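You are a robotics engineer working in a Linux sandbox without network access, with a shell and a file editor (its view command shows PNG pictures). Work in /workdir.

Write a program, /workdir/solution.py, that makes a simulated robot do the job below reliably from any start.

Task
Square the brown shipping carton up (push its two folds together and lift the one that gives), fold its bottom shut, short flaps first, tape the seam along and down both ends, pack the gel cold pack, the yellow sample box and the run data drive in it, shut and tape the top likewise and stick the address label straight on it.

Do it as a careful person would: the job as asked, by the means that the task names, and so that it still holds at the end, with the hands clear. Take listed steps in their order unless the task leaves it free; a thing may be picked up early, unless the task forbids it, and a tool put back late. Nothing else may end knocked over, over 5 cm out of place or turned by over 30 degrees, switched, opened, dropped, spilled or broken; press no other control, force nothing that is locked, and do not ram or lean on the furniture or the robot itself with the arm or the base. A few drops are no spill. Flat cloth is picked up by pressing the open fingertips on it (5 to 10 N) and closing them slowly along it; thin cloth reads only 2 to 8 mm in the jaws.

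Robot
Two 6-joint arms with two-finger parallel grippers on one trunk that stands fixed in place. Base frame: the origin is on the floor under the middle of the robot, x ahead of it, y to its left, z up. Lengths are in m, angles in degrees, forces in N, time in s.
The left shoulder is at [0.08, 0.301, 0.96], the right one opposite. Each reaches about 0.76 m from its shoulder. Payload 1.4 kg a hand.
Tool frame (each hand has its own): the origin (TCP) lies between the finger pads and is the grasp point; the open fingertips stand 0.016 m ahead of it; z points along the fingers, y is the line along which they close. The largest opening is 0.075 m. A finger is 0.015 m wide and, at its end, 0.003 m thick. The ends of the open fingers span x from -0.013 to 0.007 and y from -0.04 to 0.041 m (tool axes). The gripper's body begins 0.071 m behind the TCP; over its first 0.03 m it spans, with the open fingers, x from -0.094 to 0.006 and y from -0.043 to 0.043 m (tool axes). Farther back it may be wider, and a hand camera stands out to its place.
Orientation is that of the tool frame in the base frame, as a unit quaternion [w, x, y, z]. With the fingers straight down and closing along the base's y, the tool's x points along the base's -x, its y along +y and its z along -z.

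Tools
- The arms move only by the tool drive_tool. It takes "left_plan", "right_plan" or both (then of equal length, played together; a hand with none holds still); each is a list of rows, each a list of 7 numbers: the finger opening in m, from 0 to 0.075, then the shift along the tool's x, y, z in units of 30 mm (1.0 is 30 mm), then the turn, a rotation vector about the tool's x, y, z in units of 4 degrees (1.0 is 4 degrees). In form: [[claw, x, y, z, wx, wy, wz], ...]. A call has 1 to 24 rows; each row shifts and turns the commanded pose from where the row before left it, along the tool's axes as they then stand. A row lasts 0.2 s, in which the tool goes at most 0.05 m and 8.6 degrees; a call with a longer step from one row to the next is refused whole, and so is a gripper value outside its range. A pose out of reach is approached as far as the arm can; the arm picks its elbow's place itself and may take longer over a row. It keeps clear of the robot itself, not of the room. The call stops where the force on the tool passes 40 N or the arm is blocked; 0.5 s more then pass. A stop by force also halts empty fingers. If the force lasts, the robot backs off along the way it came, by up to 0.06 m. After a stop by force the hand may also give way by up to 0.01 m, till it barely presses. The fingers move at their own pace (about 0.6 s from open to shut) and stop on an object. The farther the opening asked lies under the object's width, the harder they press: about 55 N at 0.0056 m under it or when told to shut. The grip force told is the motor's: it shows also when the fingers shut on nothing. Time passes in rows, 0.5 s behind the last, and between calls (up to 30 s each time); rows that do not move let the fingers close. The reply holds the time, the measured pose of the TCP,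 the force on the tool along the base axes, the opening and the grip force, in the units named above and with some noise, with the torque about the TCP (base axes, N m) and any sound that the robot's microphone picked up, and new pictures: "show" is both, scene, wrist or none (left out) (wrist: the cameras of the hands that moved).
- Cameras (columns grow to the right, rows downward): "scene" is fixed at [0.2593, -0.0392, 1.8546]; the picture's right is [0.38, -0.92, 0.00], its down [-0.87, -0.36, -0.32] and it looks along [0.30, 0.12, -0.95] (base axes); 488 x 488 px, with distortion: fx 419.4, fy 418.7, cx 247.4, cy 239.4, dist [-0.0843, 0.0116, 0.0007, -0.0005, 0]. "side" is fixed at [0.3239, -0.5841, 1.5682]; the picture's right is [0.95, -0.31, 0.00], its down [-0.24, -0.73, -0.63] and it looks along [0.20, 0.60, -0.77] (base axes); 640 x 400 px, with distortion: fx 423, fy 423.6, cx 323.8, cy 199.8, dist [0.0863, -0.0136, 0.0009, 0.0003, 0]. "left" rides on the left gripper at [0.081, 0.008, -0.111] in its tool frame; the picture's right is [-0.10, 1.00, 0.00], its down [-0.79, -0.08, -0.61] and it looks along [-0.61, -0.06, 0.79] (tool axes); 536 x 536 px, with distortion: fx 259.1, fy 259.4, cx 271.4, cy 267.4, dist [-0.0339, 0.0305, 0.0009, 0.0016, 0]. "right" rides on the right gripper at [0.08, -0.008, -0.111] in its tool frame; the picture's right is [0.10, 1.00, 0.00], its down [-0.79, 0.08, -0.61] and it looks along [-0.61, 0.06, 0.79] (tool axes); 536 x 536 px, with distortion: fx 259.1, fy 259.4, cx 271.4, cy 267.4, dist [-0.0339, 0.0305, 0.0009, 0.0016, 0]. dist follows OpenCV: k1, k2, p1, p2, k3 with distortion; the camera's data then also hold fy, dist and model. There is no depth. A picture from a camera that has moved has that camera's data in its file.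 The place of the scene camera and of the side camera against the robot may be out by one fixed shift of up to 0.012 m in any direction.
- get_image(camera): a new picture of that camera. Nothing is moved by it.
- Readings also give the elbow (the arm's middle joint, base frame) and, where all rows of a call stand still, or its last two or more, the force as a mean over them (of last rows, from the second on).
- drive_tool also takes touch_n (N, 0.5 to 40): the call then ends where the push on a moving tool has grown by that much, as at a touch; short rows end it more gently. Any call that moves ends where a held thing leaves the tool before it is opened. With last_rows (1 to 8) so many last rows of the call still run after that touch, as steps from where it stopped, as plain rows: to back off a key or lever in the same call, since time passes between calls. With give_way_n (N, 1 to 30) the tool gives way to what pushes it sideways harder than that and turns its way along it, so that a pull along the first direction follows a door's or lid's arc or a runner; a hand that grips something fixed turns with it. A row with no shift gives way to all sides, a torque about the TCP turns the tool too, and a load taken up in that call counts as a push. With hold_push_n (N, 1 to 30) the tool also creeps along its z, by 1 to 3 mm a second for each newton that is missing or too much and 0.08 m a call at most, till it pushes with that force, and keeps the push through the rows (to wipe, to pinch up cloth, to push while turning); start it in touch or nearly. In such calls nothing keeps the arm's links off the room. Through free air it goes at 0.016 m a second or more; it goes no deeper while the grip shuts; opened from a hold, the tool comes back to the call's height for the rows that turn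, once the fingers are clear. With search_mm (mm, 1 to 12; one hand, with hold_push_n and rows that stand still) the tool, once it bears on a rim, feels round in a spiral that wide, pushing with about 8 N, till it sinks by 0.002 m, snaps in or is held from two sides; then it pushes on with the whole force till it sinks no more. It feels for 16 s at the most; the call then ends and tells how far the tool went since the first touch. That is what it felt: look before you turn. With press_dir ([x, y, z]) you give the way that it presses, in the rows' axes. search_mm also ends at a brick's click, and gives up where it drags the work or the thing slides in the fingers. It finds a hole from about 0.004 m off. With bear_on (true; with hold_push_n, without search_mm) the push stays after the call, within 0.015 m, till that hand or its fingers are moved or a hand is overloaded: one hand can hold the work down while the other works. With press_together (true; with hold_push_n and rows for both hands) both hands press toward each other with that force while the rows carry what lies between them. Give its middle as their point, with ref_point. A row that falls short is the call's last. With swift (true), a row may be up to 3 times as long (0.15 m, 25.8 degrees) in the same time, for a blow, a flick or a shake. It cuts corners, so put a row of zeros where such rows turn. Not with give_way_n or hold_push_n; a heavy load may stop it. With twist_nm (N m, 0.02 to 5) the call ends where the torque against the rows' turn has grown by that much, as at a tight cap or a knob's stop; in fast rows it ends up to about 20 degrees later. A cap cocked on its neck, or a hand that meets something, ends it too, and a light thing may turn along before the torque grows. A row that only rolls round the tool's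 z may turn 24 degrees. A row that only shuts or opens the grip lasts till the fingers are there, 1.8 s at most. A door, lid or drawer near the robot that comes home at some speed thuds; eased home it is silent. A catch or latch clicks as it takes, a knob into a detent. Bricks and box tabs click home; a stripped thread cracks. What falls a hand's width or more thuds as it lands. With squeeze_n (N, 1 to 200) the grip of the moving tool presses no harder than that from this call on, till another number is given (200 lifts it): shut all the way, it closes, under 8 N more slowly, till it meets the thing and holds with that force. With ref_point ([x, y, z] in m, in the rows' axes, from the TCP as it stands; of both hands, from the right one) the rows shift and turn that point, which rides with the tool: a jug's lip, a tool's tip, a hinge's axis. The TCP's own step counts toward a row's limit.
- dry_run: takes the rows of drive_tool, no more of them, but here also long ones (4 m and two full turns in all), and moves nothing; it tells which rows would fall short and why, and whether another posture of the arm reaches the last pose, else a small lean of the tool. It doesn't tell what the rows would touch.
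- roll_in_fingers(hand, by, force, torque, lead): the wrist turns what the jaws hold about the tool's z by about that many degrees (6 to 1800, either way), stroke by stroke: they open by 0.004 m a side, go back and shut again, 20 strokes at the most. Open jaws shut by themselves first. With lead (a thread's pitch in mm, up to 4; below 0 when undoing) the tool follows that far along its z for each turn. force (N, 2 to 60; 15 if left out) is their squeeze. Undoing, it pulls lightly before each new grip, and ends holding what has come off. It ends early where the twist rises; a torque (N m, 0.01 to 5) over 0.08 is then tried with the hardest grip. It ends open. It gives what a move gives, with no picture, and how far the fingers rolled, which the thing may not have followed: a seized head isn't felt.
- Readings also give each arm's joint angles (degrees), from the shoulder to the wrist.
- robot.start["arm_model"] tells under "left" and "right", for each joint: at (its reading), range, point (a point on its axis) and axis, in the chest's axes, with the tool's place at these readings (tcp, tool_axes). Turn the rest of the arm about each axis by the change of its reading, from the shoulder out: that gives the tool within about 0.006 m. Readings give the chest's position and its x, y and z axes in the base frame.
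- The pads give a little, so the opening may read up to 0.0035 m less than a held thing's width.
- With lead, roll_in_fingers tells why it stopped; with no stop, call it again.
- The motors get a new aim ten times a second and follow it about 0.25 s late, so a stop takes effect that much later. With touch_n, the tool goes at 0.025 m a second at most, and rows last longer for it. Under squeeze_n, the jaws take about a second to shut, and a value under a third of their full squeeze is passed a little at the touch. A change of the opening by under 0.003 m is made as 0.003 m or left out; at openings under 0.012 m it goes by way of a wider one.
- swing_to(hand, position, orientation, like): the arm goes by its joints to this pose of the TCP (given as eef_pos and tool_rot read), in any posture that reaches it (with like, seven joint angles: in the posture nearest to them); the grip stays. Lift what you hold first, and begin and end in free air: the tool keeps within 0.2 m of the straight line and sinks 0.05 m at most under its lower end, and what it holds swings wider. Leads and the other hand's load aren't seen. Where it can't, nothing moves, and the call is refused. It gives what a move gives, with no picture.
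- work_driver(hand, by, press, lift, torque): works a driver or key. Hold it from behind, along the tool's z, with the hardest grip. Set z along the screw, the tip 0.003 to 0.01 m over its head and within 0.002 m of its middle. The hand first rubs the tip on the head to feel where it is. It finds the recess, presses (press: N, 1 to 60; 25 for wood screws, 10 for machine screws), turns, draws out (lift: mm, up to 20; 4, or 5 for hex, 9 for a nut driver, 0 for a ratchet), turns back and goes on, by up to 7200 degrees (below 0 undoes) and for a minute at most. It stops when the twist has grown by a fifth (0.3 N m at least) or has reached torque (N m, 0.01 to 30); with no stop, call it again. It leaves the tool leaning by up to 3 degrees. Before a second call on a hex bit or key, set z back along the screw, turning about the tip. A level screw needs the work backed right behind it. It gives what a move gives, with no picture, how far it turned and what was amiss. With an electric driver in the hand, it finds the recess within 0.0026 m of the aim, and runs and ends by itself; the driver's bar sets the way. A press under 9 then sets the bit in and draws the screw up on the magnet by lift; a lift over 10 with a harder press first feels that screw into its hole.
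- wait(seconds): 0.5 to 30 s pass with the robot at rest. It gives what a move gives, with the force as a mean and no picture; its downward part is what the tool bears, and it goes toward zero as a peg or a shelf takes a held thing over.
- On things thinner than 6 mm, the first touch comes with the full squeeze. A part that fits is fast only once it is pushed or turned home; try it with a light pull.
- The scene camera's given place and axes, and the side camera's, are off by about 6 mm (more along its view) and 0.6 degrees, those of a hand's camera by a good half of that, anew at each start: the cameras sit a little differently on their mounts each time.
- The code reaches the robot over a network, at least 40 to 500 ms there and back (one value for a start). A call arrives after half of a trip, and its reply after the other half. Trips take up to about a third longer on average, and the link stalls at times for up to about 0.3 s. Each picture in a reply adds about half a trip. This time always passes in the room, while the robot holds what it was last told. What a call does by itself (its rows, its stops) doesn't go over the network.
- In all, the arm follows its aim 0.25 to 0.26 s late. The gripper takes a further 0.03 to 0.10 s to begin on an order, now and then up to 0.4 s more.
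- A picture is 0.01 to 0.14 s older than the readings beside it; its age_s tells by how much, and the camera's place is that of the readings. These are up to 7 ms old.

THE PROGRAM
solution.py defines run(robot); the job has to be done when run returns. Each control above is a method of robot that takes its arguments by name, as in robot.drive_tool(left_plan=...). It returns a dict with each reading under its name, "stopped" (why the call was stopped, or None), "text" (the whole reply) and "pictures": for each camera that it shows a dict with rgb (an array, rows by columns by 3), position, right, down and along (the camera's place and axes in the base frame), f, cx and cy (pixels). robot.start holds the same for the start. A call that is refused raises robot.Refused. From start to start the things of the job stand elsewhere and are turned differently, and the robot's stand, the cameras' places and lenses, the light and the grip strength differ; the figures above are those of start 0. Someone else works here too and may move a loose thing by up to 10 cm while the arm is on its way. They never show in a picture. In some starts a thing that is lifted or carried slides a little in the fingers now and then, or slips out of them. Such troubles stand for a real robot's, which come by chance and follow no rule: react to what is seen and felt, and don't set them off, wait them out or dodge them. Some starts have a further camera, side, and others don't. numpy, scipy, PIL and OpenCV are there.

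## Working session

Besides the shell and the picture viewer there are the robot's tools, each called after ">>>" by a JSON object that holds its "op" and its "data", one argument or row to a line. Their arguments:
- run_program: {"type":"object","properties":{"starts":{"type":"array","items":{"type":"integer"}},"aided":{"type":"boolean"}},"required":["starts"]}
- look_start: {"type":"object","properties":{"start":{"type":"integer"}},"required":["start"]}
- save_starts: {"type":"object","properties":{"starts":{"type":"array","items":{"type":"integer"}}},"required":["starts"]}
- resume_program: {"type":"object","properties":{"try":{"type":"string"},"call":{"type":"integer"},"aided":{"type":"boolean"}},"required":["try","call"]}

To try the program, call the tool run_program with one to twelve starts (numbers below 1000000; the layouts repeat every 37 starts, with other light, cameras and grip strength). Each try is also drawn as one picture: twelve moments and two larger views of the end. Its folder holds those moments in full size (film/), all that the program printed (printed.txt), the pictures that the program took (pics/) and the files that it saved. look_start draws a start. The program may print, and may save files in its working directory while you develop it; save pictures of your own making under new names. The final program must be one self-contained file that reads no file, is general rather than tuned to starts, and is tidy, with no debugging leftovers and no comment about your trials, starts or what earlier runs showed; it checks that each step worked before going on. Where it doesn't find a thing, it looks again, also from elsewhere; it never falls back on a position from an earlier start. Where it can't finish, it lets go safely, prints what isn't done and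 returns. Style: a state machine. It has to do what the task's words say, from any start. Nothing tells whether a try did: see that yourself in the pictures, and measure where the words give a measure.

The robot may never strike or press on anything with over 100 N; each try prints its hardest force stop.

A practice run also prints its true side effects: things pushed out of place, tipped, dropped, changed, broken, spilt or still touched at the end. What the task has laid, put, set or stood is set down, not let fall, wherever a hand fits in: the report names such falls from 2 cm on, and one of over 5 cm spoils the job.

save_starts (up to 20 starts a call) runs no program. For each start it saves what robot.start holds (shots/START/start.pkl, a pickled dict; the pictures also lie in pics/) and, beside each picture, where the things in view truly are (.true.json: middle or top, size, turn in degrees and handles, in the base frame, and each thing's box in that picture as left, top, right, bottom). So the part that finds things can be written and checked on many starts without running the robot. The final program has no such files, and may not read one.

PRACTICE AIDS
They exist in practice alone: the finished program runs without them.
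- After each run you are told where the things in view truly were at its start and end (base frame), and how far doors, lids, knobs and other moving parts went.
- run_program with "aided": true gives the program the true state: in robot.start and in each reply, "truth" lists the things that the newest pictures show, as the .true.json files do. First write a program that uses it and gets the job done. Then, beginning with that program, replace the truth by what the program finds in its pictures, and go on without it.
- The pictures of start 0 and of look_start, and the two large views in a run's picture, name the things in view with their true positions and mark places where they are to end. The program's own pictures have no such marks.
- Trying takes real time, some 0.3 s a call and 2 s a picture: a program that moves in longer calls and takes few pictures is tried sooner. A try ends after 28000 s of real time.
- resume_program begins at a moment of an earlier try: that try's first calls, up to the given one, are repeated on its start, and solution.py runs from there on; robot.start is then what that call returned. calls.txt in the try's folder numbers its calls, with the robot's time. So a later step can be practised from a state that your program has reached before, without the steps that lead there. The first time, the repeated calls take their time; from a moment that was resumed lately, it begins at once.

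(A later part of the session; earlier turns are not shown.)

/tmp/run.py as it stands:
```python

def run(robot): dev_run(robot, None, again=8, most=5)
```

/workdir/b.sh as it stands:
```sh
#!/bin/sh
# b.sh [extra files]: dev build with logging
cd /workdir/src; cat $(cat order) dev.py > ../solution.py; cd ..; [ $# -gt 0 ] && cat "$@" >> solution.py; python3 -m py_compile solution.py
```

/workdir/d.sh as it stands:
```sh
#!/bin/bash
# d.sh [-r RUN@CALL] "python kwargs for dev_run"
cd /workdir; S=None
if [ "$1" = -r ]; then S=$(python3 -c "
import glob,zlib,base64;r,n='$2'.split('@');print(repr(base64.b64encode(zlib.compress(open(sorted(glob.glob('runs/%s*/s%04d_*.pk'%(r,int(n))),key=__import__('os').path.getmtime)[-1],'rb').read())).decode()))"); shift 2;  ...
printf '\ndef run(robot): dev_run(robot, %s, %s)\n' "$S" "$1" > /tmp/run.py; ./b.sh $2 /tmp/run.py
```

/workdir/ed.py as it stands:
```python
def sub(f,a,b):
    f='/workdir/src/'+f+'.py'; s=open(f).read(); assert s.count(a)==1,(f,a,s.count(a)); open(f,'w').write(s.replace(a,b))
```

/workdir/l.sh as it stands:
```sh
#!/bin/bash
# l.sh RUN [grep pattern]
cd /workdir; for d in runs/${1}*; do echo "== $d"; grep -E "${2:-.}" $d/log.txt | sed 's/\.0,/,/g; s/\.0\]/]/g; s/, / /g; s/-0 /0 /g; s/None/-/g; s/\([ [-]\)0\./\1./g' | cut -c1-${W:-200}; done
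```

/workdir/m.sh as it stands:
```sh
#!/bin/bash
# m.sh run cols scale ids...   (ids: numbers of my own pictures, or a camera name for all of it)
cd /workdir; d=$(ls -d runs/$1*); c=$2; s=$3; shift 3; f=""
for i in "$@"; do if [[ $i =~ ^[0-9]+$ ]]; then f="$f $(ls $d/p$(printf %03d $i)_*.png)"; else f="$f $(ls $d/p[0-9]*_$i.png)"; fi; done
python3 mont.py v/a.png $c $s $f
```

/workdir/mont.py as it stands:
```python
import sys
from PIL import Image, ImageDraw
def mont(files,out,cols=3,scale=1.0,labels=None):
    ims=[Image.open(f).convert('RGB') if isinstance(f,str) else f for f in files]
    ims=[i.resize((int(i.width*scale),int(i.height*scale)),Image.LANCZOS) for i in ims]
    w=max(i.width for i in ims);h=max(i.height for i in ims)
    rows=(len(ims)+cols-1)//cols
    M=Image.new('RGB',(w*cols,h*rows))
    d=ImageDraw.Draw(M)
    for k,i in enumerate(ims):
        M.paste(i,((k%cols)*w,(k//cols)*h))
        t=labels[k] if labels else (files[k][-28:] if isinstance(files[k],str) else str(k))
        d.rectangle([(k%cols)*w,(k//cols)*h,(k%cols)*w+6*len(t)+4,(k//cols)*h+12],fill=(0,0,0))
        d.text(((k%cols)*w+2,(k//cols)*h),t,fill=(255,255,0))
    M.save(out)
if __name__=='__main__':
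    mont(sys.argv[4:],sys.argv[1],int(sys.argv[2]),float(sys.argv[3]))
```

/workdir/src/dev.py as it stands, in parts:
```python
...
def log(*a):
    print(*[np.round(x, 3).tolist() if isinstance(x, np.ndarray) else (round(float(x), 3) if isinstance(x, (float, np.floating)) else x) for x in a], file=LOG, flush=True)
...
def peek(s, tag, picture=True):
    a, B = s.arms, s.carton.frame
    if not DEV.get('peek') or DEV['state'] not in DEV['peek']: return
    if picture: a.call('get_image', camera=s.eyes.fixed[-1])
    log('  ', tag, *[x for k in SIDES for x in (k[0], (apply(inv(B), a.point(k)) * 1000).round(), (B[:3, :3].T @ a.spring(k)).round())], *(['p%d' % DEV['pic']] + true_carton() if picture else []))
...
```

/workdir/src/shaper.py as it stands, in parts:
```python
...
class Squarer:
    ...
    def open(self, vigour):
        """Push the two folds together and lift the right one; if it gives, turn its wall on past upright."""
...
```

```bash
cd /workdir && cat src/carton.py src/bench.py src/dev.py
```

```text
FLAP, TOP, END = 0.085, 0.0525, 0.124
SHORT, LONG = {"left": 1, "right": 3}, {"left": 0, "right": 2}

# Where tape has to lie on each face of the standing carton: from, to, and the face's normal.
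TAPED = {"seam": ((0, -0.115, TOP), (0, 0.115, TOP), UP)}
TAPED.update({side + " end": ((0, y * END, TOP - 0.008), (0, y * END, TOP - 0.045), (0, y, 0)) for side, y in SIGN.items()})


def hinge(k):
    """Frame of an upper flap's crease (x outward, z up): k counts the walls round, the even ones being long."""
    return pose((0, 0, 0), rz(90 * k)) @ pose((0.122, 0, 0.047) if k % 2 else (0.087, 0, 0.0505))


def on_wall(k, height, along=0.0):
    """A point on the outside of a wall of the standing carton, and the wall's normal."""
    H = hinge(k)
    return apply(H, (0.002, along, height - H[2, 3])), H[:3, 0]


def on_flap(k, angle, radius):
    F = hinge(k) @ pose((0, 0, 0), ry(-angle))
    return apply(F, (0.002, 0, radius)), F[:3, 0]


class Carton(namedtuple("Carton", "spot angles")):
    """The carton in one of its shapes: where it is (x, y, heading) and the angles of its creases."""

    HEIGHT = 0.0

    @property
    def frame(self):
        return moved(on_table(self.spot), self.HEIGHT * UP)

    def blocks(self, frame=None):
        frame = self.frame if frame is None else frame
        return [(frame @ T, size) for T, size in self.sheets()]

    def polygons(self, inset=0.0):
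        corners = np.array([(1, -1, -1), (1, 1, -1), (1, 1, 1), (1, -1, 1)])
        return np.array([apply(T, corners * (np.array(size) / 2 - inset)) for T, size in self.blocks()])

    def touch(self, point, normal, turn=np.eye(3)):
        return Touch(apply(self.frame, point), self.frame[:3, :3] @ normal, self.blocks(), turn)


class Tube(Carton):
    """Lying on its front wall, under whose middle the frame is; its one angle is 0 when flat and 90 when square."""

    def sheets(self):
        lean = 0.172 * vec(0, -cos(self.angles[0]), sin(self.angles[0]))
        ring = vec(0, 0, 0.002) + np.outer((-1, 1, 1, -1), (0, 0.121, 0)) + np.outer((0, 0, 1, 1), lean)
        return [(pose((a + b) / 2, axes(b - a, np.cross(b - a, (1, 0, 0)))), (0.004, 0.27, np.linalg.norm(b - a)))
                for a, b in zip(ring, np.roll(ring, -1, 0))]


class Upright(Carton):
    """Standing on its shut bottom. The frame is amid the walls, y along the seam; the angles are the upper flaps'."""

    HEIGHT, LEGS = 0.0525, 0.0

    def sheets(self):
        sheets = []
        for k, angle in enumerate(self.angles):
            width, height = 0.176 if k % 2 else 0.246, 0.101 + self.LEGS
            sheets.append((hinge(k) @ pose((0, 0, -height / 2)), (0.004, width, height)))
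            sheets.append((hinge(k) @ pose(ry(-angle) @ UP * FLAP / 2, ry(-angle)), (0.004, width - 0.01, FLAP)))
        return sheets


class Inverted(Upright):
    """Standing bottom up on its open top flaps."""

    HEIGHT, LEGS = 0.1355, FLAP


def card_marks(carton):
    return [("card", around(carton._replace(spot=np.zeros(3)).polygons(0.008), 3) - TABLE * UP)]


def shows_tape(views, carton, face="seam"):
    """Whether a stripe that is redder than the card runs along the seam of the shut carton, or down one of its ends.
    None if no picture shows that face."""
    (start, end, normal), shares = TAPED[face], []
    points = apply(carton.frame, np.linspace(start, end, 20) + np.outer((-0.04, -0.008, 0.008, 0.04), (1, 0, 0))[:, None])
    for view in views:
        uv, seen = view.project(points)
        depth = (np.log(cv2.GaussianBlur(view.rgb + 10.0, (0, 0), 1.5)[view.index(uv)]) @ (1, -1, 0))[:, seen.all(0)]
        if depth.shape[1] > 11 and unit(apply(inv(carton.frame), view.T[:3, 3]) - start) @ normal > 0.15:
            shares.append((np.minimum(depth[1] - depth[0], depth[2] - depth[3]) > 0.03).mean())
    shows_tape.last = np.round(shares, 2) #D
    return max(shares) > 0.82 if shares else None


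def find_carton(views, guess, span=None):
    """A guess at the carton fitted to the pictures, and the share of its outline that they bear out."""
    def shaped(x):
        return guess._replace(spot=x[:3], angles=x[3:-1])

    def scene(x):
        F, askew = shaped(x).frame, np.eye(4)
        askew[1, 0] = x[-1] * (guess.HEIGHT > 0)
        polygons = apply(F @ askew @ inv(F), shaped(x).polygons())
        return [(view, view.T, "card", polygons) for view in views]

    start = guess.spot if span is None else search(views, card_marks(guess), guess.spot, span, (0.025, 12))[0]
    x, _, share = fit_edges(scene, np.r_[start, guess.angles, 0], [0.02, 0.02, 8, *[8] * len(guess.angles), 0.05], (28, 16, 9, 5, 4))
    find_carton.askew = x[-1] #D
    return shaped(x), share


class Bench:
    """The arms, the cameras and what is known of the things on the table."""

    def __init__(self, robot):
        FAULTS.update(both(lambda side: np.zeros(12)))
        self.room = Room()
        self.arms = Arms(robot, self.room)
        self.eyes = Eyes(self.arms)
        self.places, self.held, self.views = {}, {}, []
        self.carton, self.brink, self.doubted = None, None, False
        self.room.put("table", pose((0.7, 0, TABLE - 0.05)), (1.1, 2, 0.1))
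        self.room.put("unseen low", pose((0.7, 0, TABLE)), (1, 2, 0.2))
        self.room.put("unseen far", pose((1.1, 0, TABLE)), (1, 2, 0.56))

    def note(self, name, F):
        self.places[name] = F
        self.room.swap(name, [(F @ pose(middle), size) for middle, size in BULK[name]])

    def note_carton(self, carton):
        self.carton = carton
        self.room.swap("carton", carton.blocks())

    def take_up(self, side, name, held, balls, weight=0.0, middle=(0, 0, 0), tip=None):
        """Note a thing as held: its frame in the tool's, and in its own frame its bulk, middle and working point."""
        self.held[side] = name, held
        self.room.drop(name)
        self.arms.carry(side, [(*apply(held, ball[:3]), ball[3]) for ball in balls], weight, apply(held, middle),
                        TIP if tip is None else apply(held, tip))

    def let_go(self, side, opening):
        self.held.pop(side, None)
        self.arms.carry(side)
        self.arms.trim[side] = np.zeros(6)
        self.arms.relax(side)
        self.arms.grip(side, opening, squeeze_n=200)

    def withdraw(self):
        """Note where a thing has slipped out, and lift both hands off whatever they are near."""
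        arms, lifts, targets = self.arms, np.arange(0, 0.23, 0.02), {}
        for side in filter(arms.emptied, SIDES):
            name, held = self.held.pop(side)
            arms.carry(side)
            self.note(name, on_table(spot(arms.at(side) @ held)))
        for side in SIDES:
            if side not in self.held and arms.width(side) > arms.claw[side] + 0.001:
                self.let_go(side, 0.07)
            T = np.array([moved(arms.at(side), lift * UP) for lift in lifts])
            Q, margin = ik_rows(side, T)
            gap = np.minimum(self.room.clearance(side, Q, arms.width(side)), 0.03)
            targets[side] = T[np.argmax(gap - lifts / 50 - (margin < min(0, margin[0])))]
        arms.move(targets, 0.012)

    def floor_room(self, spots, footprint, overhang, skip=()):
        """For each spot, how far the points of a footprint keep from other things and from hanging too far over."""
        points = footprint @ spins(2, spots[:, 2]).transpose(0, 2, 1) + frames(spots)[:, None, :3, 3]
        inside = apply(inv(self.brink), points)[..., 0] + overhang
        return np.minimum(self.room.distance(points, ("table", "carton") + skip), inside).min(1)

    def stand_aside(self, *sides):
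        self.arms.go({side: aside(side) for side in sides})

    def look_at(self, point, sides, distance, swerve=0.0, dip=60.0):
        targets, balls = {}, both(self.arms.balls)
        for side in sides:
            other = balls[other_side(side)] if targets or len(sides) == 1 else None
            targets[side] = self.eyes.lookout(side, point, distance, -swerve * SIGN[side], dip, other)
            balls[side] = self.room.posed(side, targets[side], 0.075)
        self.arms.go(targets)
        return self.eyes.look(*sides)

    def calibrate(self):
        """Find the flat carton and measure the arms and cameras against it."""
        for swerve in (10, 30, -10):
            views = self.look_at(vec(0.45, 0.05, TABLE), SIDES, 0.45, swerve)
            self.stand_aside(*SIDES)
            before = self.eyes.overview()
            sightings = (find(some, THINGS["flat carton"], vec(0.45, 0.1, 0), vec(0.25, 0.3, 70))
                         for some in (before, views[:1], views[1:]))
            carton = next((F for F in sightings if F is not None), None)
            if carton is None:
                continue
            for side in SIDES:
                views += self.eyes.tour(side, apply(carton, (0, -0.085, 0.01)), 6)
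                self.stand_aside(side)
            after = self.eyes.overview()
            again = find(after, THINGS["flat carton"], spot(carton), vec(0.12, 0.12, 30))
            log('carton', spot(carton), again is not None and spot(again)) #D
            if (again is None or np.abs(again - carton)[:2, 3].max() < 0.006) and self.eyes.calibrate(views + after, carton):
                self.note_carton(find_carton(views + after, Tube(spot(carton), (2,)))[0])
                return views + after
        raise GiveUp("the flat carton wasn't seen well enough")

    def survey(self):
        views = self.calibrate()
        self.brink, fixed = find_brink(views), views[-len(self.eyes.fixed):]
        log('brink', spot(self.brink), *find_brink.last) #D
        areas = [(["leaflet"], SIDES, vec(0.7, 0.1, 0), vec(0.2, 0.3, 35)),
                 (list(SIZES), ["left"], vec(0.45, 0.5, 0), vec(0.3, 0.3, 90)),
                 (["tape gun", "address label"], ["right"], vec(0.42, -0.36, 0), vec(0.27, 0.3, 50))]
        for names, sides, centre, span in areas:
            for swerve, dip in ((10, 70), (35, 60), (-25, 60)):
                near = self.look_at(vec(*centre[:2], TABLE), sides, 0.48, swerve, dip)
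                for name in names:
                    F = find(fixed + near, THINGS[name], centre, span)
                    self.told(name, F) #D
                    if F is not None:
                        self.note(name, F)
                names = [name for name in names if name not in self.places]
                if not names:
                    break
            else:
                raise GiveUp("the %s wasn't found" % names[0])
        self.note("tool board", self.places["address label"])
        self.note("goods board", self.places["yellow sample box"])
        self.room.drop("unseen")

    def overview_of(self, name):
        """The fixed cameras' pictures, with the carton masked out where it stands before a thing."""
        views = self.eyes.overview()
        for view in views:
            if np.linalg.norm((view.T - self.carton.frame)[:3, 3]) < np.linalg.norm((view.T - self.places.get(name, view.T))[:3, 3]):
                view.clear &= ~view.cover(self.carton.polygons())
        return views

    def sight(self, name, side):
        """Look at a thing from near by, with the hand that is to take it; farther round if it isn't there."""
        centre = spot(self.places[name])
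        for swerve, dip, distance, span in ((0, 75, 0.3, (0.02, 0.02, 15)), (0, 75, 0.45, (0.13, 0.13, 180)),
                                            (35, 60, 0.48, (0.2, 0.2, 180)), (-35, 60, 0.48, (0.2, 0.2, 180))):
            views = self.look_at(self.places[name][:3, 3], [side], distance, swerve, dip) + self.overview_of(name)
            for some in (views, views[:1]):
                F = find(some, THINGS[name], centre, vec(*span))
                self.told(name, F) #D
                if F is not None:
                    self.note(name, F)
                    return F
        raise GiveUp("the %s wasn't found again" % name)

    def see_carton(self, *guesses):
        """Look at the carton with all cameras and note which of the guesses it is, and where."""
        guesses, views = guesses or [self.carton], []
        for swerve, dip in ((25, 45), (0, 60), (45, 35)):
            free = [side for side in SIDES if not len(self.room.load[side])]
            views += self.look_at(guesses[0].polygons().mean((0, 1)), free, 0.47, swerve, dip) + self.eyes.overview()
            for span in (None, vec(0.13, 0.13, 50)):
                carton, share = max((find_carton(views, guess, span) for guess in guesses), key=lambda found: found[1])
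                carton, share = find_carton(views, carton)
                self.told_carton(carton, share) #D
                if share > (0.65 if span is None else 0.5):
                    self.note_carton(carton)
                    self.views = views
                    return carton
        raise GiveUp("the carton wasn't recognised")

    def approach(self, targets, name="carton"):
        """Go to poses close to a thing, and make sure that it is still there. A doubt is raised only once in a row."""
        self.arms.go(targets)
        marks, F = (card_marks(self.carton), on_table(self.carton.spot)) if name == "carton" else (THINGS[name].marks, self.places[name])
        views = self.overview_of(name) + self.eyes.look(*targets)
        here, best = (search(views, marks, spot(F), span, (0.02, 15))[1] for span in (vec(0.005, 0.005, 2), vec(0.11, 0.11, 30)))
        log('glance', name, 'p%d' % DEV['pic'], here, best) #D
        self.doubted = best > 1.1 * here and not self.doubted
        if self.doubted:
            raise Again("the %s has been moved" % name)


import pickle, time, base64, zlib, traceback
from PIL import Image
LOG = open('log.txt', 'w'); DEV = dict(n=0, pic=0, T={}, fresh={})
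def log(*a):
    print(*[np.round(x, 3).tolist() if isinstance(x, np.ndarray) else (round(float(x), 3) if isinstance(x, (float, np.floating)) else x) for x in a], file=LOG, flush=True)
_call = Arms.call
def call(s, name, **a):
    try: r = _call(s, name, **a)
    except s.robot.Refused as e: log('  >>refused', name, str(e)[:150]); raise
    DEV['n'] += 1
    for t in r.get('truth', []): k = t['name'].replace('brown shipping carton ', ''); DEV['T'][k] = t; DEV['fresh'][k] = DEV['n']
    extra = [l for l in r['text'].split('\n') if not l.startswith(('time', 'left_', 'right_', 'chest', 'stops so')) and 'allow a turn' not in l and l != 'heard: rip']
    if extra and name != 'get_image': log('  >>#%d' % DEV['n'], [e[:200] for e in extra])
    for c, p in (r.get('pictures') or {}).items():
        DEV['pic'] += 1; f = 'p%03d_%s' % (DEV['pic'], c); Image.fromarray(p['rgb']).save(f + '.png', compress_level=1)
        pickle.dump(dict({k: v for k, v in p.items() if k != 'rgb'}, r={k: v for k, v in s.reply.items() if k not in ('pictures', 'arm_model')}, T=DEV['T'], fresh=DEV['fresh'], n=DEV['n'], state=DEV.get('state'), faults=FAULTS, mount=DEV['job'].bench.eyes.mount, load=s.room.load), open(f + '.pkl', 'wb'))
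    return r
Arms.call = call
def true_spot(n):
    T = DEV['T']; k = {'flat carton': 'brown shipping carton', 'tape gun': 'blue tape gun', 'leaflet': 'carton leaflet'}.get(n, n)
    if k not in T or DEV['fresh'][k] < DEV['n'] - 4: return None
    t = T[k]
    if n == 'tape gun': return vec(*t['handles'][0][:2], heading(np.array(t['centre']) - t['handles'][0]) - 10.5)
    x = vec(*t['centre'][:2], t['yaw'] + (0 if n in SIZES else 90))
    return spot(on_table(x) @ pose((-0.091, 0, 0))) if n == 'leaflet' else x
def told(s, n, F):
    x, score, doubt, share = find.last; t = true_spot(n); e = None if t is None else vec(*(x - t)[:2] * 1000, wrap(x[2] - t[2], 180)).round()
    log('!! find' if F is None or (e is not None and np.abs(e).max() > 7) else 'find', n, 'p%d' % DEV['pic'], x, 'err', e, round(float(score), 2), round(float(share), 2), F is not None)
Bench.told = told

def true_carton():
    """(description, frame of the wall centre with x toward the top flaps)"""
    T = DEV['T']; f = lambda n: round(T[n]['now']) if n in T and DEV['fresh'][n] > DEV['n'] - 5 else None
    if 'back wall' not in T: return []
    c = T['brown shipping carton']; i = T.get('inside'); o = ['wall', f('back wall') and 180 - f('back wall')]
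    if c['centre'][2] < 0.76: o = ['front', vec(*c['centre'][:2], wrap(c['yaw'] + 90, 180))] + o
    elif i: o = ['in', vec(*i['top'], wrap(i['yaw'] + 90 - 30, 180) + 30), 'tilt', c.get('tilt')] + o
    for e in ('bottom', 'top'):
        a = [f('%s %s flap' % (n, e)) for n in ('left', 'right', 'front', 'back')]
        if any(a): o += [e[0], a]
    return o
def told_carton(s, c, share): log('SEE', 'p%d' % DEV['pic'], type(c).__name__, c.spot, np.round(c.angles), round(float(share), 2), 'sk', round(find_carton.askew * 57), '|', *true_carton())
def peek(s, tag, picture=True):
    a, B = s.arms, s.carton.frame
    if not DEV.get('peek') or DEV['state'] not in DEV['peek']: return
    if picture: a.call('get_image', camera=s.eyes.fixed[-1])
    log('  ', tag, *[x for k in SIDES for x in (k[0], (apply(inv(B), a.point(k)) * 1000).round(), (B[:3, :3].T @ a.spring(k)).round())], *(['p%d' % DEV['pic']] + true_carton() if picture else []))
Bench.told_carton, Bench.peek = told_carton, peek
def told_item(s, n):
    b = s.bench; b.eyes.look('left'); t = DEV['T'][n]; B = b.carton.frame
    log('item', n[:6], 'p%d' % DEV['pic'], (apply(inv(B), t['centre']) * 1000).round(), 'yaw', round(wrap(t['yaw'] - b.carton.spot[2] - 90, 180)), 'tilt', t.get('tilt'), t.get('foot_top_z'), 'tcp', (apply(inv(B), s.arms.at('left')[:3, 3]) * 1000).round(), s.arms.spring('left').round(), DEV['n'] - DEV['fresh'][n], *true_carton()[:2])
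def told_label(s, tag):
    b = s.bench; tag == 'true' or b.eyes.look(b.eyes.fixed[-1]); t = DEV['T']['address label']; B = b.carton.frame if tag not in ('pinched', 'out') else b.places['address label']
    log('label', tag, 'p%d' % DEV['pic'], (apply(inv(B), t['centre']) * 1000).round(), 'yaw', round(wrap(t['yaw'] - heading(B[:3, 0]), 90)), 'tilt', t.get('tilt'), 'tcp', (apply(inv(B), s.arms.at('right')[:3, 3]) * 1000).round(), s.arms.width('right'), s.arms.spring('right').round(), DEV['n'] - DEV['fresh']['address label'])
Packer.told, Labeller.told = told_item, told_label
def parts(job): return dict(job=job, bench=job.bench, arms=job.arms, room=job.bench.room, eyes=job.bench.eyes, **{k: v for k, v in vars(job).items() if k in ('gun', 'packer', 'labeller', 'taper')})
def plain(v): return not (hasattr(v, '__dict__') and not isinstance(v, (dict, tuple)))
def snapshot(job):
    d = {n: {k: (('@', type(v).__name__, tuple(v)) if isinstance(v, Carton) else v) for k, v in vars(o).items() if plain(v) and k not in ('reply', 'robot', 'views', 'entries')} for n, o in parts(job).items()}
    return pickle.dumps((d, FAULTS, {k: v for k, v in DEV.items() if k in ('n', 'pic', 'T', 'fresh', 'state')}))
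def restore(job, data):
    d, faults, dev = pickle.loads(data); FAULTS.update(faults); DEV.update(dev)
    for n, o in parts(job).items():
        for k, v in d.get(n, {}).items(): setattr(o, k, globals()[v[1]](*v[2]) if isinstance(v, tuple) and len(v) == 3 and isinstance(v[0], str) else v)
    return dev['state']
def dev_run(robot, saved=None, stop=(), peek=(), first=None, again=0, most=3):
    DEV['job'] = job = Job(robot); state = 'survey'; t0 = time.time()
    if saved: state = restore(job, zlib.decompress(base64.b64decode(saved)))
    state = first or state; DEV['peek'] = peek; DEV['again'] = again
    try:
        while state != 'done':
            DEV['state'] = state; open('s%04d_%s.pk' % (DEV['n'], state), 'wb').write(snapshot(job))
            log('STATE', state, '#%d' % DEV['n'], 'sim', round(job.arms.reply['time']), 'real', round(time.time() - t0), 'cpu', round(time.process_time()))
            if state in stop or job.visits[state] >= most + 3 * (state in ('square', 'take_gun', 'pack', 'short_flaps')): break
            state = job.step(state)
    except Exception: log('!! END', traceback.format_exc()[-500:])
    log('END', state, '#%d' % DEV['n'], 'real', round(time.time() - t0))
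```

```bash
cd /workdir && W=220 ./l.sh 087_start155 | tail -40; W=220 ./l.sh 087_start158 | tail -40
```

```text
SEE p30 Tube [.472 .126 -16.753] [4] .86 sk 0 | front [.47 .126 -16] wall 2
glance carton p34 .898 .898
SEE p38 Tube [.425 -.027 -15.204] [64] .92 sk 0 | front [.424 -.026 -15] wall 63
STATE square #91 sim 162 real 277 cpu 7
rating square the carton .498
glance carton p42 .919 .919
  >>#99 ["left hand out of reach approached as far as the arm can: row 11 (row 11: the arm would meet the robot's body; short by .008 m and 2.0 degrees)"]
[1.1 -2 9.4]
  >>#104 ["left hand out of reach approached as far as the arm can: row 2 (row 2: the arm would meet the robot's body; short by .011 m and 4.0 degrees)"]
SEE p46 Tube [.422 -.016 -13.935] [88] .79 sk 0 | front [.421 -.015 -14] wall 88 b [14 0 0 -9]
STATE square #115 sim 219 real 349 cpu 9
STATE stand_up #115 sim 219 real 349 cpu 9
station [.37 .02 -10] .795
rating stand the carton up .795
glance carton p49 .899 .898
SEE p53 Inverted [.368 .02 -12.412] [2 13 0 0] .76 sk -8 | in [.369 .033 .921 -12] tilt 90 wall 81 b [14 0 0 -1] t [0 0 2 -]
STATE short_flaps #132 sim 254 real 399 cpu 13
station [.37 .02 -10] 1.9
rating fold the flaps 1.613
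glance carton p57 .94 .939
reached [88.458 105.91]
SEE p61 Inverted [.321 .014 -14.25] [-8 46 -11 58] .25 sk -8 | in [.381 .114 .921 32] tilt 90 wall 38 b [13 1 -11 -4] t [0 0 -6 -]
SEE p61 Inverted [.395 -.005 17.83] [-6 46 10 52] .23 sk -3 | in [.381 .114 .921 32] tilt 90 wall 38 b [13 1 -11 -4] t [0 0 -6 -]
SEE p65 Inverted [.33 .013 -9.094] [-6 49 -3 52] .26 sk -13 | in [.381 .114 .921 32] tilt 90 wall 38 b [13 1 -11 -4] t [0 0 -6 -]
SEE p65 Inverted [.4 .008 12.591] [-14 46 4 28] .24 sk -4 | in [.381 .114 .921 32] tilt 90 wall 38 b [13 1 -11 -4] t [0 0 -6 -]
SEE p69 Inverted [.327 .017 -2.956] [-14 46 12 65] .28 sk -17 | in [.381 .114 .921 32] tilt 90 wall 38 b [13 1 -11 -4] t [0 0 -6 -]
SEE p69 Inverted [.376 .035 15.471] [-5 51 -7 17] .35 sk -28 | in [.381 .114 .921 32] tilt 90 wall 38 b [13 1 -11 -4] t [0 0 -6 -]
!! END Traceback (most recent call last):
  File "solution.py" line 2484 in dev_run
    state = job.step(state)
  File "solution.py" line 2382 in step
    return getattr(self state)()
           ~~~~~~~~~~~~~~~~~~~~^^
  File "solution.py" line 2257 in short_flaps
    self.bench.see_carton()
    ~~~~~~~~~~~~~~~~~~~~~^^
  File "solution.py" line 1345 in see_carton
    raise GiveUp("the carton wasn't recognised")
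<run_path>.GiveUp: the carton wasn't recognised
END short_flaps #180 real 483
rating move the flat carton 1.0
glance carton p26 .877 .874
SEE p30 Tube [.51 .065 -.462] [4] .86 sk 0 | front [.51 .062 -1] wall 2
glance carton p34 .879 .873
SEE p38 Tube [.516 -.096 .475] [57] .89 sk 0 | front [.513 -.095 0] wall 56
STATE square #88 sim 176 real 292 cpu 7
rating square the carton .993
glance carton p42 .844 .841
[-2.6 4.1 17.5]
SEE p46 Tube [.522 -.086 2.521] [91] .94 sk 0 | front [.517 -.087 2] wall 91
STATE square #105 sim 220 real 351 cpu 8
STATE stand_up #105 sim 220 real 351 cpu 8
station [.44 -.05 10] .9
rating stand the carton up .9
glance carton p49 .915 .912
SEE p53 Inverted [.423 -.045 11.021] [3 -1 1 2] .86 sk -6 | in [.417 -.035 .921 11] tilt 90 wall 84 b [0 0 0 1] t [0 0 2 -]
STATE short_flaps #122 sim 258 real 400 cpu 9
station [.43 -.04 10] 1.03
rating fold the flaps 1.969
glance carton p57 .918 .916
reached [120.809 101.962]
SEE p61 Inverted [.457 -.084 -12.249] [-10 69 0 56] .18 sk -3 | in [.376 .076 .921 61] tilt 90 wall 35 b [1 1 -1 -1]
SEE p61 Inverted [.46 -.05 60.504] [-2 69 -23 40] .43 sk -3 | in [.376 .076 .921 61] tilt 90 wall 35 b [1 1 -1 -1]
SEE p65 Inverted [.443 -.068 -3.362] [-14 69 -2 59] .17 sk -3 | in [.376 .076 .921 61] tilt 90 wall 35 b [1 1 -1 -1]
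SEE p65 Inverted [.373 .057 31.063] [-1 68 -1 42] .17 sk 6 | in [.376 .076 .921 61] tilt 90 wall 35 b [1 1 -1 -1]
SEE p69 Inverted [.456 -.08 -13.637] [-14 69 0 56] .24 sk -5 | in [.376 .076 .921 61] tilt 90 wall 35 b [1 1 -1 -1]
SEE p69 Inverted [.39 .048 51.522] [16 69 -1 1] .32 sk -6 | in [.376 .076 .921 61] tilt 90 wall 35 b [1 1 -1 -1]
!! END Traceback (most recent call last):
  File "solution.py" line 2484 in dev_run
    state = job.step(state)
  File "solution.py" line 2382 in step
    return getattr(self state)()
           ~~~~~~~~~~~~~~~~~~~~^^
  File "solution.py" line 2257 in short_flaps
    self.bench.see_carton()
    ~~~~~~~~~~~~~~~~~~~~~^^
  File "solution.py" line 1345 in see_carton
    raise GiveUp("the carton wasn't recognised")
<run_path>.GiveUp: the carton wasn't recognised
END short_flaps #170 real 504
```

```bash
cd /workdir && for d in runs/07* runs/08*; do [ -f $d/log.txt ] || continue; python3 - $d <<'E'
import sys,re
d=sys.argv[1]; L=open(d+'/log.txt').read().split('\n')
i=[k for k,l in enumerate(L) if l.startswith('STATE stand_up')]
if i:
    i=i[0]; pre=[l for l in L[:i] if l.startswith('SEE')][-1:] ; post=[l for l in L[i:] if l.startswith(('SEE','reached'))][:3]
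    w=lambda l:(re.findall(r'wall (\d+)',l) or ['-'])[0]+('/sk'+re.findall(r'sk (-?\d+)',l)[0] if ' sk ' in l else '')+(' '+re.findall(r'b \[[^\]]*\]',l)[0] if ' b [' in l else '') if l.startswith('SEE') else l
    print(d[5:], [w(l) for l in pre+post])
E
done
```

```text
077_start38 ['91', '89', 'reached [160.709, 157.037]', '89 b [90, 89, 0, 0]']
077_start39 ['91', '86', '86', 'reached [157.781, 157.757]']
077_start40 ['92', '89 b [0, 0, 0, 1]', 'reached [161.321, 159.277]', '88 b [92, 89, 0, 1]']
077_start43 ['92', '88', 'reached [160.025, 158.895]', '88 b [90, 91, 0, 0]']
077_start46 ['90', '85 b [0, 0, 0, 1]', '85 b [0, 0, 0, 1]', 'reached [171.876, 165.121]']
077_start49 ['90', '86 b [0, 0, 0, 1]', '86 b [0, 0, 0, 1]', 'reached [157.558, 155.959]']
080_start106 ['91/sk0', '-/sk-4', 'reached [159.665, 154.636]', '-/sk-2 b [97, 96, -2, -1]']
080_start38 ['91/sk0', '89/sk-2', 'reached [156.184, 158.012]', '89/sk-1 b [87, 89, 0, 0]']
080_start40 ['91/sk0', '-/sk-1', 'reached [159.916, 156.672]', '89/sk-2 b [91, 90, 0, 0]']
080_start74 ['91/sk0', '90/sk0 b [0, 0, 0, 1]', 'reached [156.499, 158.139]', '90/sk0 b [88, 89, 0, 1]']
080_start79 ['91/sk0', '85/sk-5 b [0, 0, 0, 1]', 'reached [157.69, 158.087]', '88/sk-2 b [88, 87, -2, -2]']
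080_start82 ['91/sk0', '89/sk0', 'reached [161.402, 157.619]', '89/sk0 b [89, 88, 0, 0]']
080_start83 ['90/sk0', '85/sk-3 b [0, 0, 0, 1]', 'reached [156.984, 159.398]', '88/sk-2 b [88, 87, -2, -2]']
080_start85 ['91/sk0', '86/sk-4 b [0, 0, 0, 1]', 'reached [159.608, 157.861]', '88/sk-2 b [88, 91, -2, -2]']
080_start88 ['92/sk0', '88/sk-3', 'reached [155.349, 160.518]', '88/sk-1 b [91, 91, 0, 0]']
080_start94 ['90/sk0', '84/sk-4 b [0, 0, 0, 1]', 'reached [155.623, 158.754]', '88/sk-1 b [87, 87, -2, -2]']
080_start96 ['90/sk0 b [0, 0, 0, -1]', '90/sk0 b [0, 0, 0, -1]', '90/sk0 b [0, 0, 0, -1]', '90/sk-1']
081_start106 ['92/sk0', '-/sk-4', 'reached [161.28, 158.322]', '-/sk-2 b [96, 96, -2, -2]']
081_start127 ['91/sk0', '87/sk-3 b [0, 0, 0, 1]', 'reached [157.778, 155.013]', '88/sk-2 b [98, 99, -1, -2]']
081_start132 ['91/sk0', '87/sk-2', 'reached [164.314, 156.033]', '88/sk-2 b [86, 91, -1, -1]']
081_start134 ['90/sk0', '85/sk-3 b [0, 0, 0, 1]', 'reached [156.638, 158.222]', '88/sk-2 b [85, 91, -2, -2]']
081_start136 ['91/sk0', '85/sk-4 b [0, 0, 0, 1]', 'reached [157.878, 160.915]', '88/sk-1 b [86, 97, -2, -2]']
081_start144 ['91/sk0', '86/sk-4 b [0, 0, 0, 1]', 'reached [161.012, 157.61]', '88/sk-3 b [92, 93, -2, -2]']
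081_start38 ['91/sk0', '88/sk-3', 'reached [156.754, 156.887]', '88/sk-3 b [87, 88, 0, 0]']
081_start74 ['91/sk0', '88/sk-3 b [0, 0, 0, 1]', 'reached [159.973, 155.443]', '88/sk-2 b [88, 87, 0, 0]']
081_start85 ['91/sk0', '86/sk-4 b [0, 0, 0, 1]', 'reached [155.769, 160.905]', '88/sk-1 b [94, 94, -2, -2]']
081_start88 ['92/sk0', '90/sk-1', 'reached [156.342, 159.767]', '91/sk1 b [86, 92, 0, 0]']
081_start94 ['91/sk0', '86/sk-3 b [0, 0, 0, 1]', 'reached [162.07, 160.859]', '88/sk-2 b [89, 90, -2, -2]']
087_start150 ['91/sk0', '88/sk-3', 'reached [159.76, 156.83]', '88/sk-3 b [93, 90, 0, 0]']
087_start153 ['92/sk0', '86/sk-2', 'reached [156.342, 161.247]', '88/sk-2 b [94, 94, -2, -1]']
087_start154 ['90/sk0', '85/sk-5', 'reached [159.072, 155.561]', '88/sk-2 b [87, 87, -2, -2]']
087_start155 ['88/sk0 b [14, 0, 0, -9]', '81/sk-8 b [14, 0, 0, -1]', 'reached [88.458, 105.91]', '38/sk-8 b [13, 1, -11, -4]']
087_start156 ['91/sk0', '88/sk1', 'reached [161.041, 158.107]', '88/sk0 b [90, 90, 0, 0]']
087_start158 ['91/sk0', '84/sk-6 b [0, 0, 0, 1]', 'reached [120.809, 101.962]', '35/sk-3 b [1, 1, -1, -1]']
087_start161 ['89/sk0 b [1, 0, 0, 0]', '86/sk-1 b [1, 0, 0, 0]', 'reached [156.326, 159.769]', '88/sk-2 b [88, 89, -2, -2]']
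087_start163 ['92/sk0 b [0, 1, 0, 0]', '86/sk-3 b [0, 1, 0, 1]', 'reached [158.471, 156.3]', '88/sk-2 b [89, 90, -2, -2]']
087_start165 ['92/sk0', '87/sk-3', 'reached [161.281, 159.479]', '88/sk-2 b [97, 97, -1, -1]']
087_start166 ['90/sk0', '85/sk-3 b [0, 0, 0, 1]', 'reached [155.899, 155.74]', '88/sk-1 b [88, 85, -2, -2]']
087_start167 ['90/sk0', '85/sk-4 b [0, 0, 0, 1]', 'reached [157.051, 163.878]', '88/sk-2 b [95, 95, -2, -2]']
087_start170 ['91/sk0', '88/sk-2', 'reached [159.12, 156.178]', '88/sk-2 b [92, 92, -1, 0]']
```

```bash
cd /workdir && ls runs/087_start158/p05* runs/087_start158/p06[01]* | grep png; ./m.sh 087_start158 4 0.7 50 51 52 53 54 55 56 57 58 59 60 61
```

```text
runs/087_start158/p050_left.png
runs/087_start158/p051_right.png
runs/087_start158/p052_scene.png
runs/087_start158/p053_side.png
runs/087_start158/p054_scene.png
runs/087_start158/p055_side.png
runs/087_start158/p056_left.png
runs/087_start158/p057_right.png
runs/087_start158/p058_left.png
runs/087_start158/p059_right.png
runs/087_start158/p060_scene.png
runs/087_start158/p061_side.png
```

View /workdir/v/a.png

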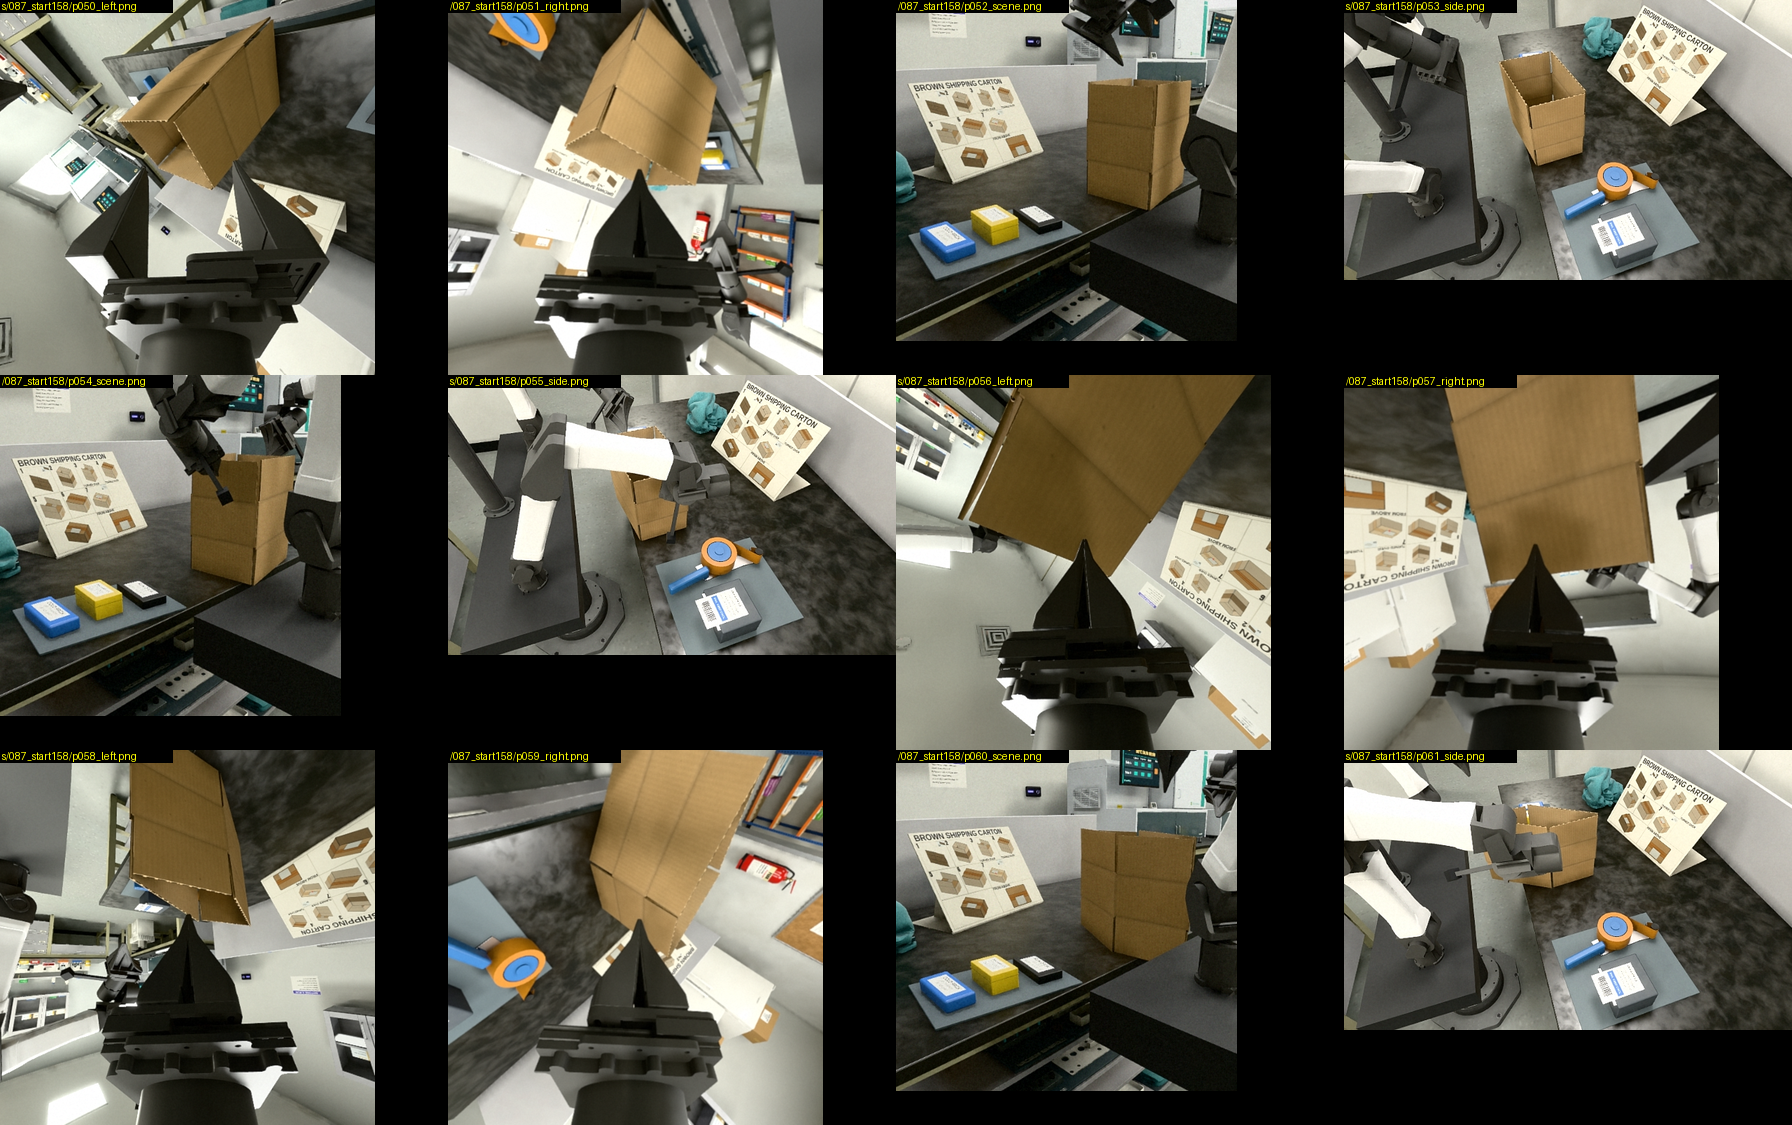

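```bash
cd /workdir && cp -r src old/src_c15a && PYTHONPATH=. python3 - <<'E'
from ed import sub
sub('shaper',"self.bench.peek('lock', False) #D","self.bench.peek('lock') #D")
sub('shaper',"self.bench.peek(reached.round(), False) #D","self.bench.peek(reached.round(), _ < 3) #D")
E
./d.sh -r 087_start158@122 "stop=('long_flaps',), peek=('short_flaps',), again=2, most=1"; W=220 ./l.sh 087_start153 | tail -50
```

```text
glance carton p195 .831 .83
SEE p199 Upright [.446 .101 63.858] [1 78 2 67] .92 sk 2 | in [.439 .102 .748 64] tilt 90 wall 88 b [- 90 90 90] t [76 91 0 0]
rating move the carton 1.0
glance carton p203 .803 .8
SEE p207 Upright [.449 .083 71.215] [2 75 0 68] .92 sk 2 | in [.439 .102 .748 64] tilt 90 wall 88 b [- 90 90 90] t [76 91 0 0]
rating fold the flaps 1.0
glance carton p211 .896 .896
reached [79.185 62.901]
SEE p215 Upright [.436 .05 75.902] [-5 75 9 76] .88 sk 3 | in [.423 .027 .748 76] tilt 90 wall 88 b [- 90 90 90] t [76 91 -8 8]
STATE short_flaps #607 sim 1012 real 1674 cpu 47
STATE shift_goods #607 sim 1012 real 1674 cpu 47
station [.44 .12 25] .802
rating move the carton 1.0
glance carton p219 .851 .85
SEE p223 Upright [.443 .096 45.997] [-5 75 9 92] .87 sk 3 | in [.438 .097 .748 46] tilt 90 wall 88 b [- 90 90 90] t [76 91 -8 8]
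rating move the carton 1.0
glance carton p227 .9 .899
SEE p231 Upright [.439 .121 26.213] [-6 68 10 90] .91 sk 2 | in [.438 .097 .748 46] tilt 90 wall 88 b [- 90 - 90] t [76 91 -8 8]
rating make room for a flap .574
glance carton p234 .894 .894
item run da p235 [44 -24 -12] yaw 0 tilt 0 [.771 .789] tcp [30 -9 12] [0 0 -3] 0 in [.438 .097 .748 46]
item run da p236 [44 11 -12] yaw 0 tilt 0 [.771 .789] tcp [31 23 13] [0 1 -4] 0 in [.438 .097 .748 46]
item gel co p237 [33 -8 -33] yaw 1 tilt 0 [.747 .771] tcp [31 23 13] [0 1 -4] 0 in [.438 .097 .748 46]
in [.438 .097 .748 46] tilt 90 wall 88 b [- 90 90 90] t [76 91 -8 8]
STATE short_flaps #657 sim 1098 real 1818 cpu 51
station [.44 .12 25] 1.021
rating fold the flaps 1.963
glance carton p241 .867 .865
reached [114.962 154.199]
SEE p245 Upright [.44 .119 25.97] [-6 73 10 93] .92 sk 2 | in [.438 .097 .748 46] tilt 90 wall 88 b [90 90 90 90] t [76 91 -8 8]
STATE short_flaps #678 sim 1124 real 1878 cpu 52
STATE shift_goods #678 sim 1124 real 1878 cpu 52
station [.44 .12 25] .802
rating make room for a flap .547
glance carton p248 .903 .903
item run da p249 [44 14 -12] yaw 0 tilt 0 [.771 .789] tcp [31 19 12] [0 0 -3] 0 in [.438 .097 .748 46]
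item run da p250 [46 -11 -12] yaw 0 tilt 0 [.771 .789] tcp [31 -5 13] [1 -2 -4] 0 in [.438 .097 .748 46]
item gel co p251 [34 -5 -33] yaw 1 tilt 0 [.747 .771] tcp [31 -5 13] [1 -2 -4] 0 in [.438 .097 .748 46]
in [.438 .097 .748 46] tilt 90 wall 88 b [- 90 90 90] t [76 90 -8 8]
STATE short_flaps #690 sim 1145 real 1915 cpu 53
STATE shift_goods #690 sim 1145 real 1915 cpu 53
station [.44 .12 25] .802
rating make room for a flap .547
glance carton p254 .904 .902
item run da p255 [46 -11 -12] yaw 0 tilt 0 [.771 .789] tcp [31 19 12] [0 0 -3] 0 in [.438 .097 .748 46]
item run da p256 [47 -23 -12] yaw 0 tilt 0 [.771 .789] tcp [32 8 13] [1 -2 -4] 0 in [.438 .097 .748 46]
item gel co p257 [34 -5 -33] yaw 1 tilt 0 [.747 .771] tcp [32 8 13] [1 -2 -4] 0 in [.438 .097 .748 46]
in [.438 .097 .748 46] tilt 90 wall 88 b [- 90 90 90] t [76 90 -8 8]
STATE short_flaps #702 sim 1160 real 1945 cpu 54
END short_flaps #702 real 1945
```

>>> {"op": "resume_program", "data": {
  "try": "087_start158",
  "call": 122,
  "aided": true
}}

```text
start 158: the program ran to its end; ended at 334 s after 54 calls; force stops 0; side effects: none; picture: runs/088_start158/film.png
truly, at the start (base frame, m): brown shipping carton middle [0.51, 0.068, 0.742], turned -92.0 degrees; gel cold pack middle [0.471, 0.463, 0.757], turned 176.0 degrees; brown shipping carton inside top [0.466, 0.069, 0.828], turned -92.0 degrees; yellow sample box middle [0.454, 0.372, 0.765], turned 173.0 degrees; run data drive middle [0.438, 0.281, 0.754], turned 169.0 degrees; address label middle [0.503, -0.495, 0.821], turned -87.0 degrees; brown shipping carton back bottom flap middle [0.412, -0.099, 0.752], turned to 0.0 degrees (shut 90.0, open 0.0); brown shipping carton left bottom flap middle [0.421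, 0.106, 0.749], turned to 0.0 degrees (shut 90.0, open 0.0); brown shipping carton right bottom flap middle [0.415, -0.134, 0.745], turned to -0.0 degrees (shut 90.0, open 0.0); brown shipping carton front bottom flap middle [0.417, 0.071, 0.742], turned to 0.0 degrees (shut 90.0, open 0.0); outgoing goods board middle [0.454, 0.372, 0.742], turned 170.0 degrees; brown shipping carton left wall middle [0.511, 0.103, 0.749], turned to 2.0 degrees (shut 90.0, open 0.0); brown shipping carton back wall middle [0.506, -0.102, 0.752], turned to 178.0 degrees (shut 90.0, open 0.0); brown shipping carton right wall middle [0.505, -0.137, 0.745], turned to 2.0 degrees (shut 90.0, open 0.0); brown shipping carton left top flap middle [0.601, 0.101, 0.749], turned to 0.0 degrees (shut 90.0, open 0.0); brown shipping carton back top flap middle [0.599, -0.104, 0.752], turned to 0.0 degrees (shut 90.0, open 0.0)
truly, at the end (base frame, m): brown shipping carton middle [0.325, -0.032, 0.876], turned -20.0 degrees; gel cold pack middle [0.471, 0.463, 0.757], turned 176.0 degrees; brown shipping carton inside top [0.354, 0.05, 0.921], turned -20.0 degrees; yellow sample box middle [0.454, 0.372, 0.765], turned 173.0 degrees; run data drive middle [0.438, 0.281, 0.754], turned 169.0 degrees; address label middle [0.503, -0.495, 0.821], turned -87.0 degrees; brown shipping carton left bottom flap middle [0.29, 0.045, 0.966], turned to 1.3 degrees (shut 90.0, open 0.0); brown shipping carton front bottom flap middle [0.325, -0.033, 0.97], turned to -1.2 degrees (shut 90.0, open 0.0); brown shipping carton left wall middle [0.29, 0.046, 0.876], turned to 43.6 degrees (shut 90.0, open 0.0); brown shipping carton back bottom flap middle [0.482, 0.041, 0.97], turned to -0.7 degrees (shut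 90.0, open 0.0); brown shipping carton right bottom flap middle [0.517, -0.037, 0.966], turned to 1.4 degrees (shut 90.0, open 0.0); brown shipping carton front top flap middle [0.325, -0.032, 0.783], turned to -0.2 degrees (shut 90.0, open 0.0); brown shipping carton right wall middle [0.517, -0.038, 0.876], turned to 43.6 degrees (shut 90.0, open 0.0); brown shipping carton back wall middle [0.482, 0.041, 0.876], turned to 136.4 degrees (shut 90.0, open 0.0); brown shipping carton left top flap middle [0.29, 0.046, 0.787], turned to 0.0 degrees (shut 90.0, open 0.0); brown shipping carton right top flap middle [0.517, -0.038, 0.787], turned to -0.0 degrees (shut 90.0, open 0.0)
truly, parts that move: brown shipping carton back bottom flap turns from 90 (shut) to 0 (open) degrees: 0 at the start, -8.1 to 11.3 on the way, -0.7 at the end; brown shipping carton left bottom flap turns from 90 (shut) to 0 (open) degrees: 0 at the start, 0 to 3.3 on the way, 1.3 at the end; brown shipping carton right bottom flap turns from 90 (shut) to 0 (open) degrees: -0 at the start, -0 to 3.6 on the way, 1.4 at the end; brown shipping carton front bottom flap turns from 90 (shut) to 0 (open) degrees: 0 at the start, -2.8 to 0.2 on the way, -1.2 at the end; brown shipping carton left wall turns from 90 (shut) to 0 (open) degrees: 2 at the start, 2 to 135 on the way, 43.6 at the end; brown shipping carton back wall turns from 90 (shut) to 0 (open) degrees: 178 at the start, 45 to 178 on the way, 136.4 at the end; brown shipping carton right wall turns from 90 (shut) to 0 (open) degrees: 2 at the start, 2 to 135 on the way, 43.6 at the end; brown shipping carton left top flap turns from 90 (shut) to 0 (open) degrees: 0 at the start, 0 to 0 on the way, 0 at the end
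```

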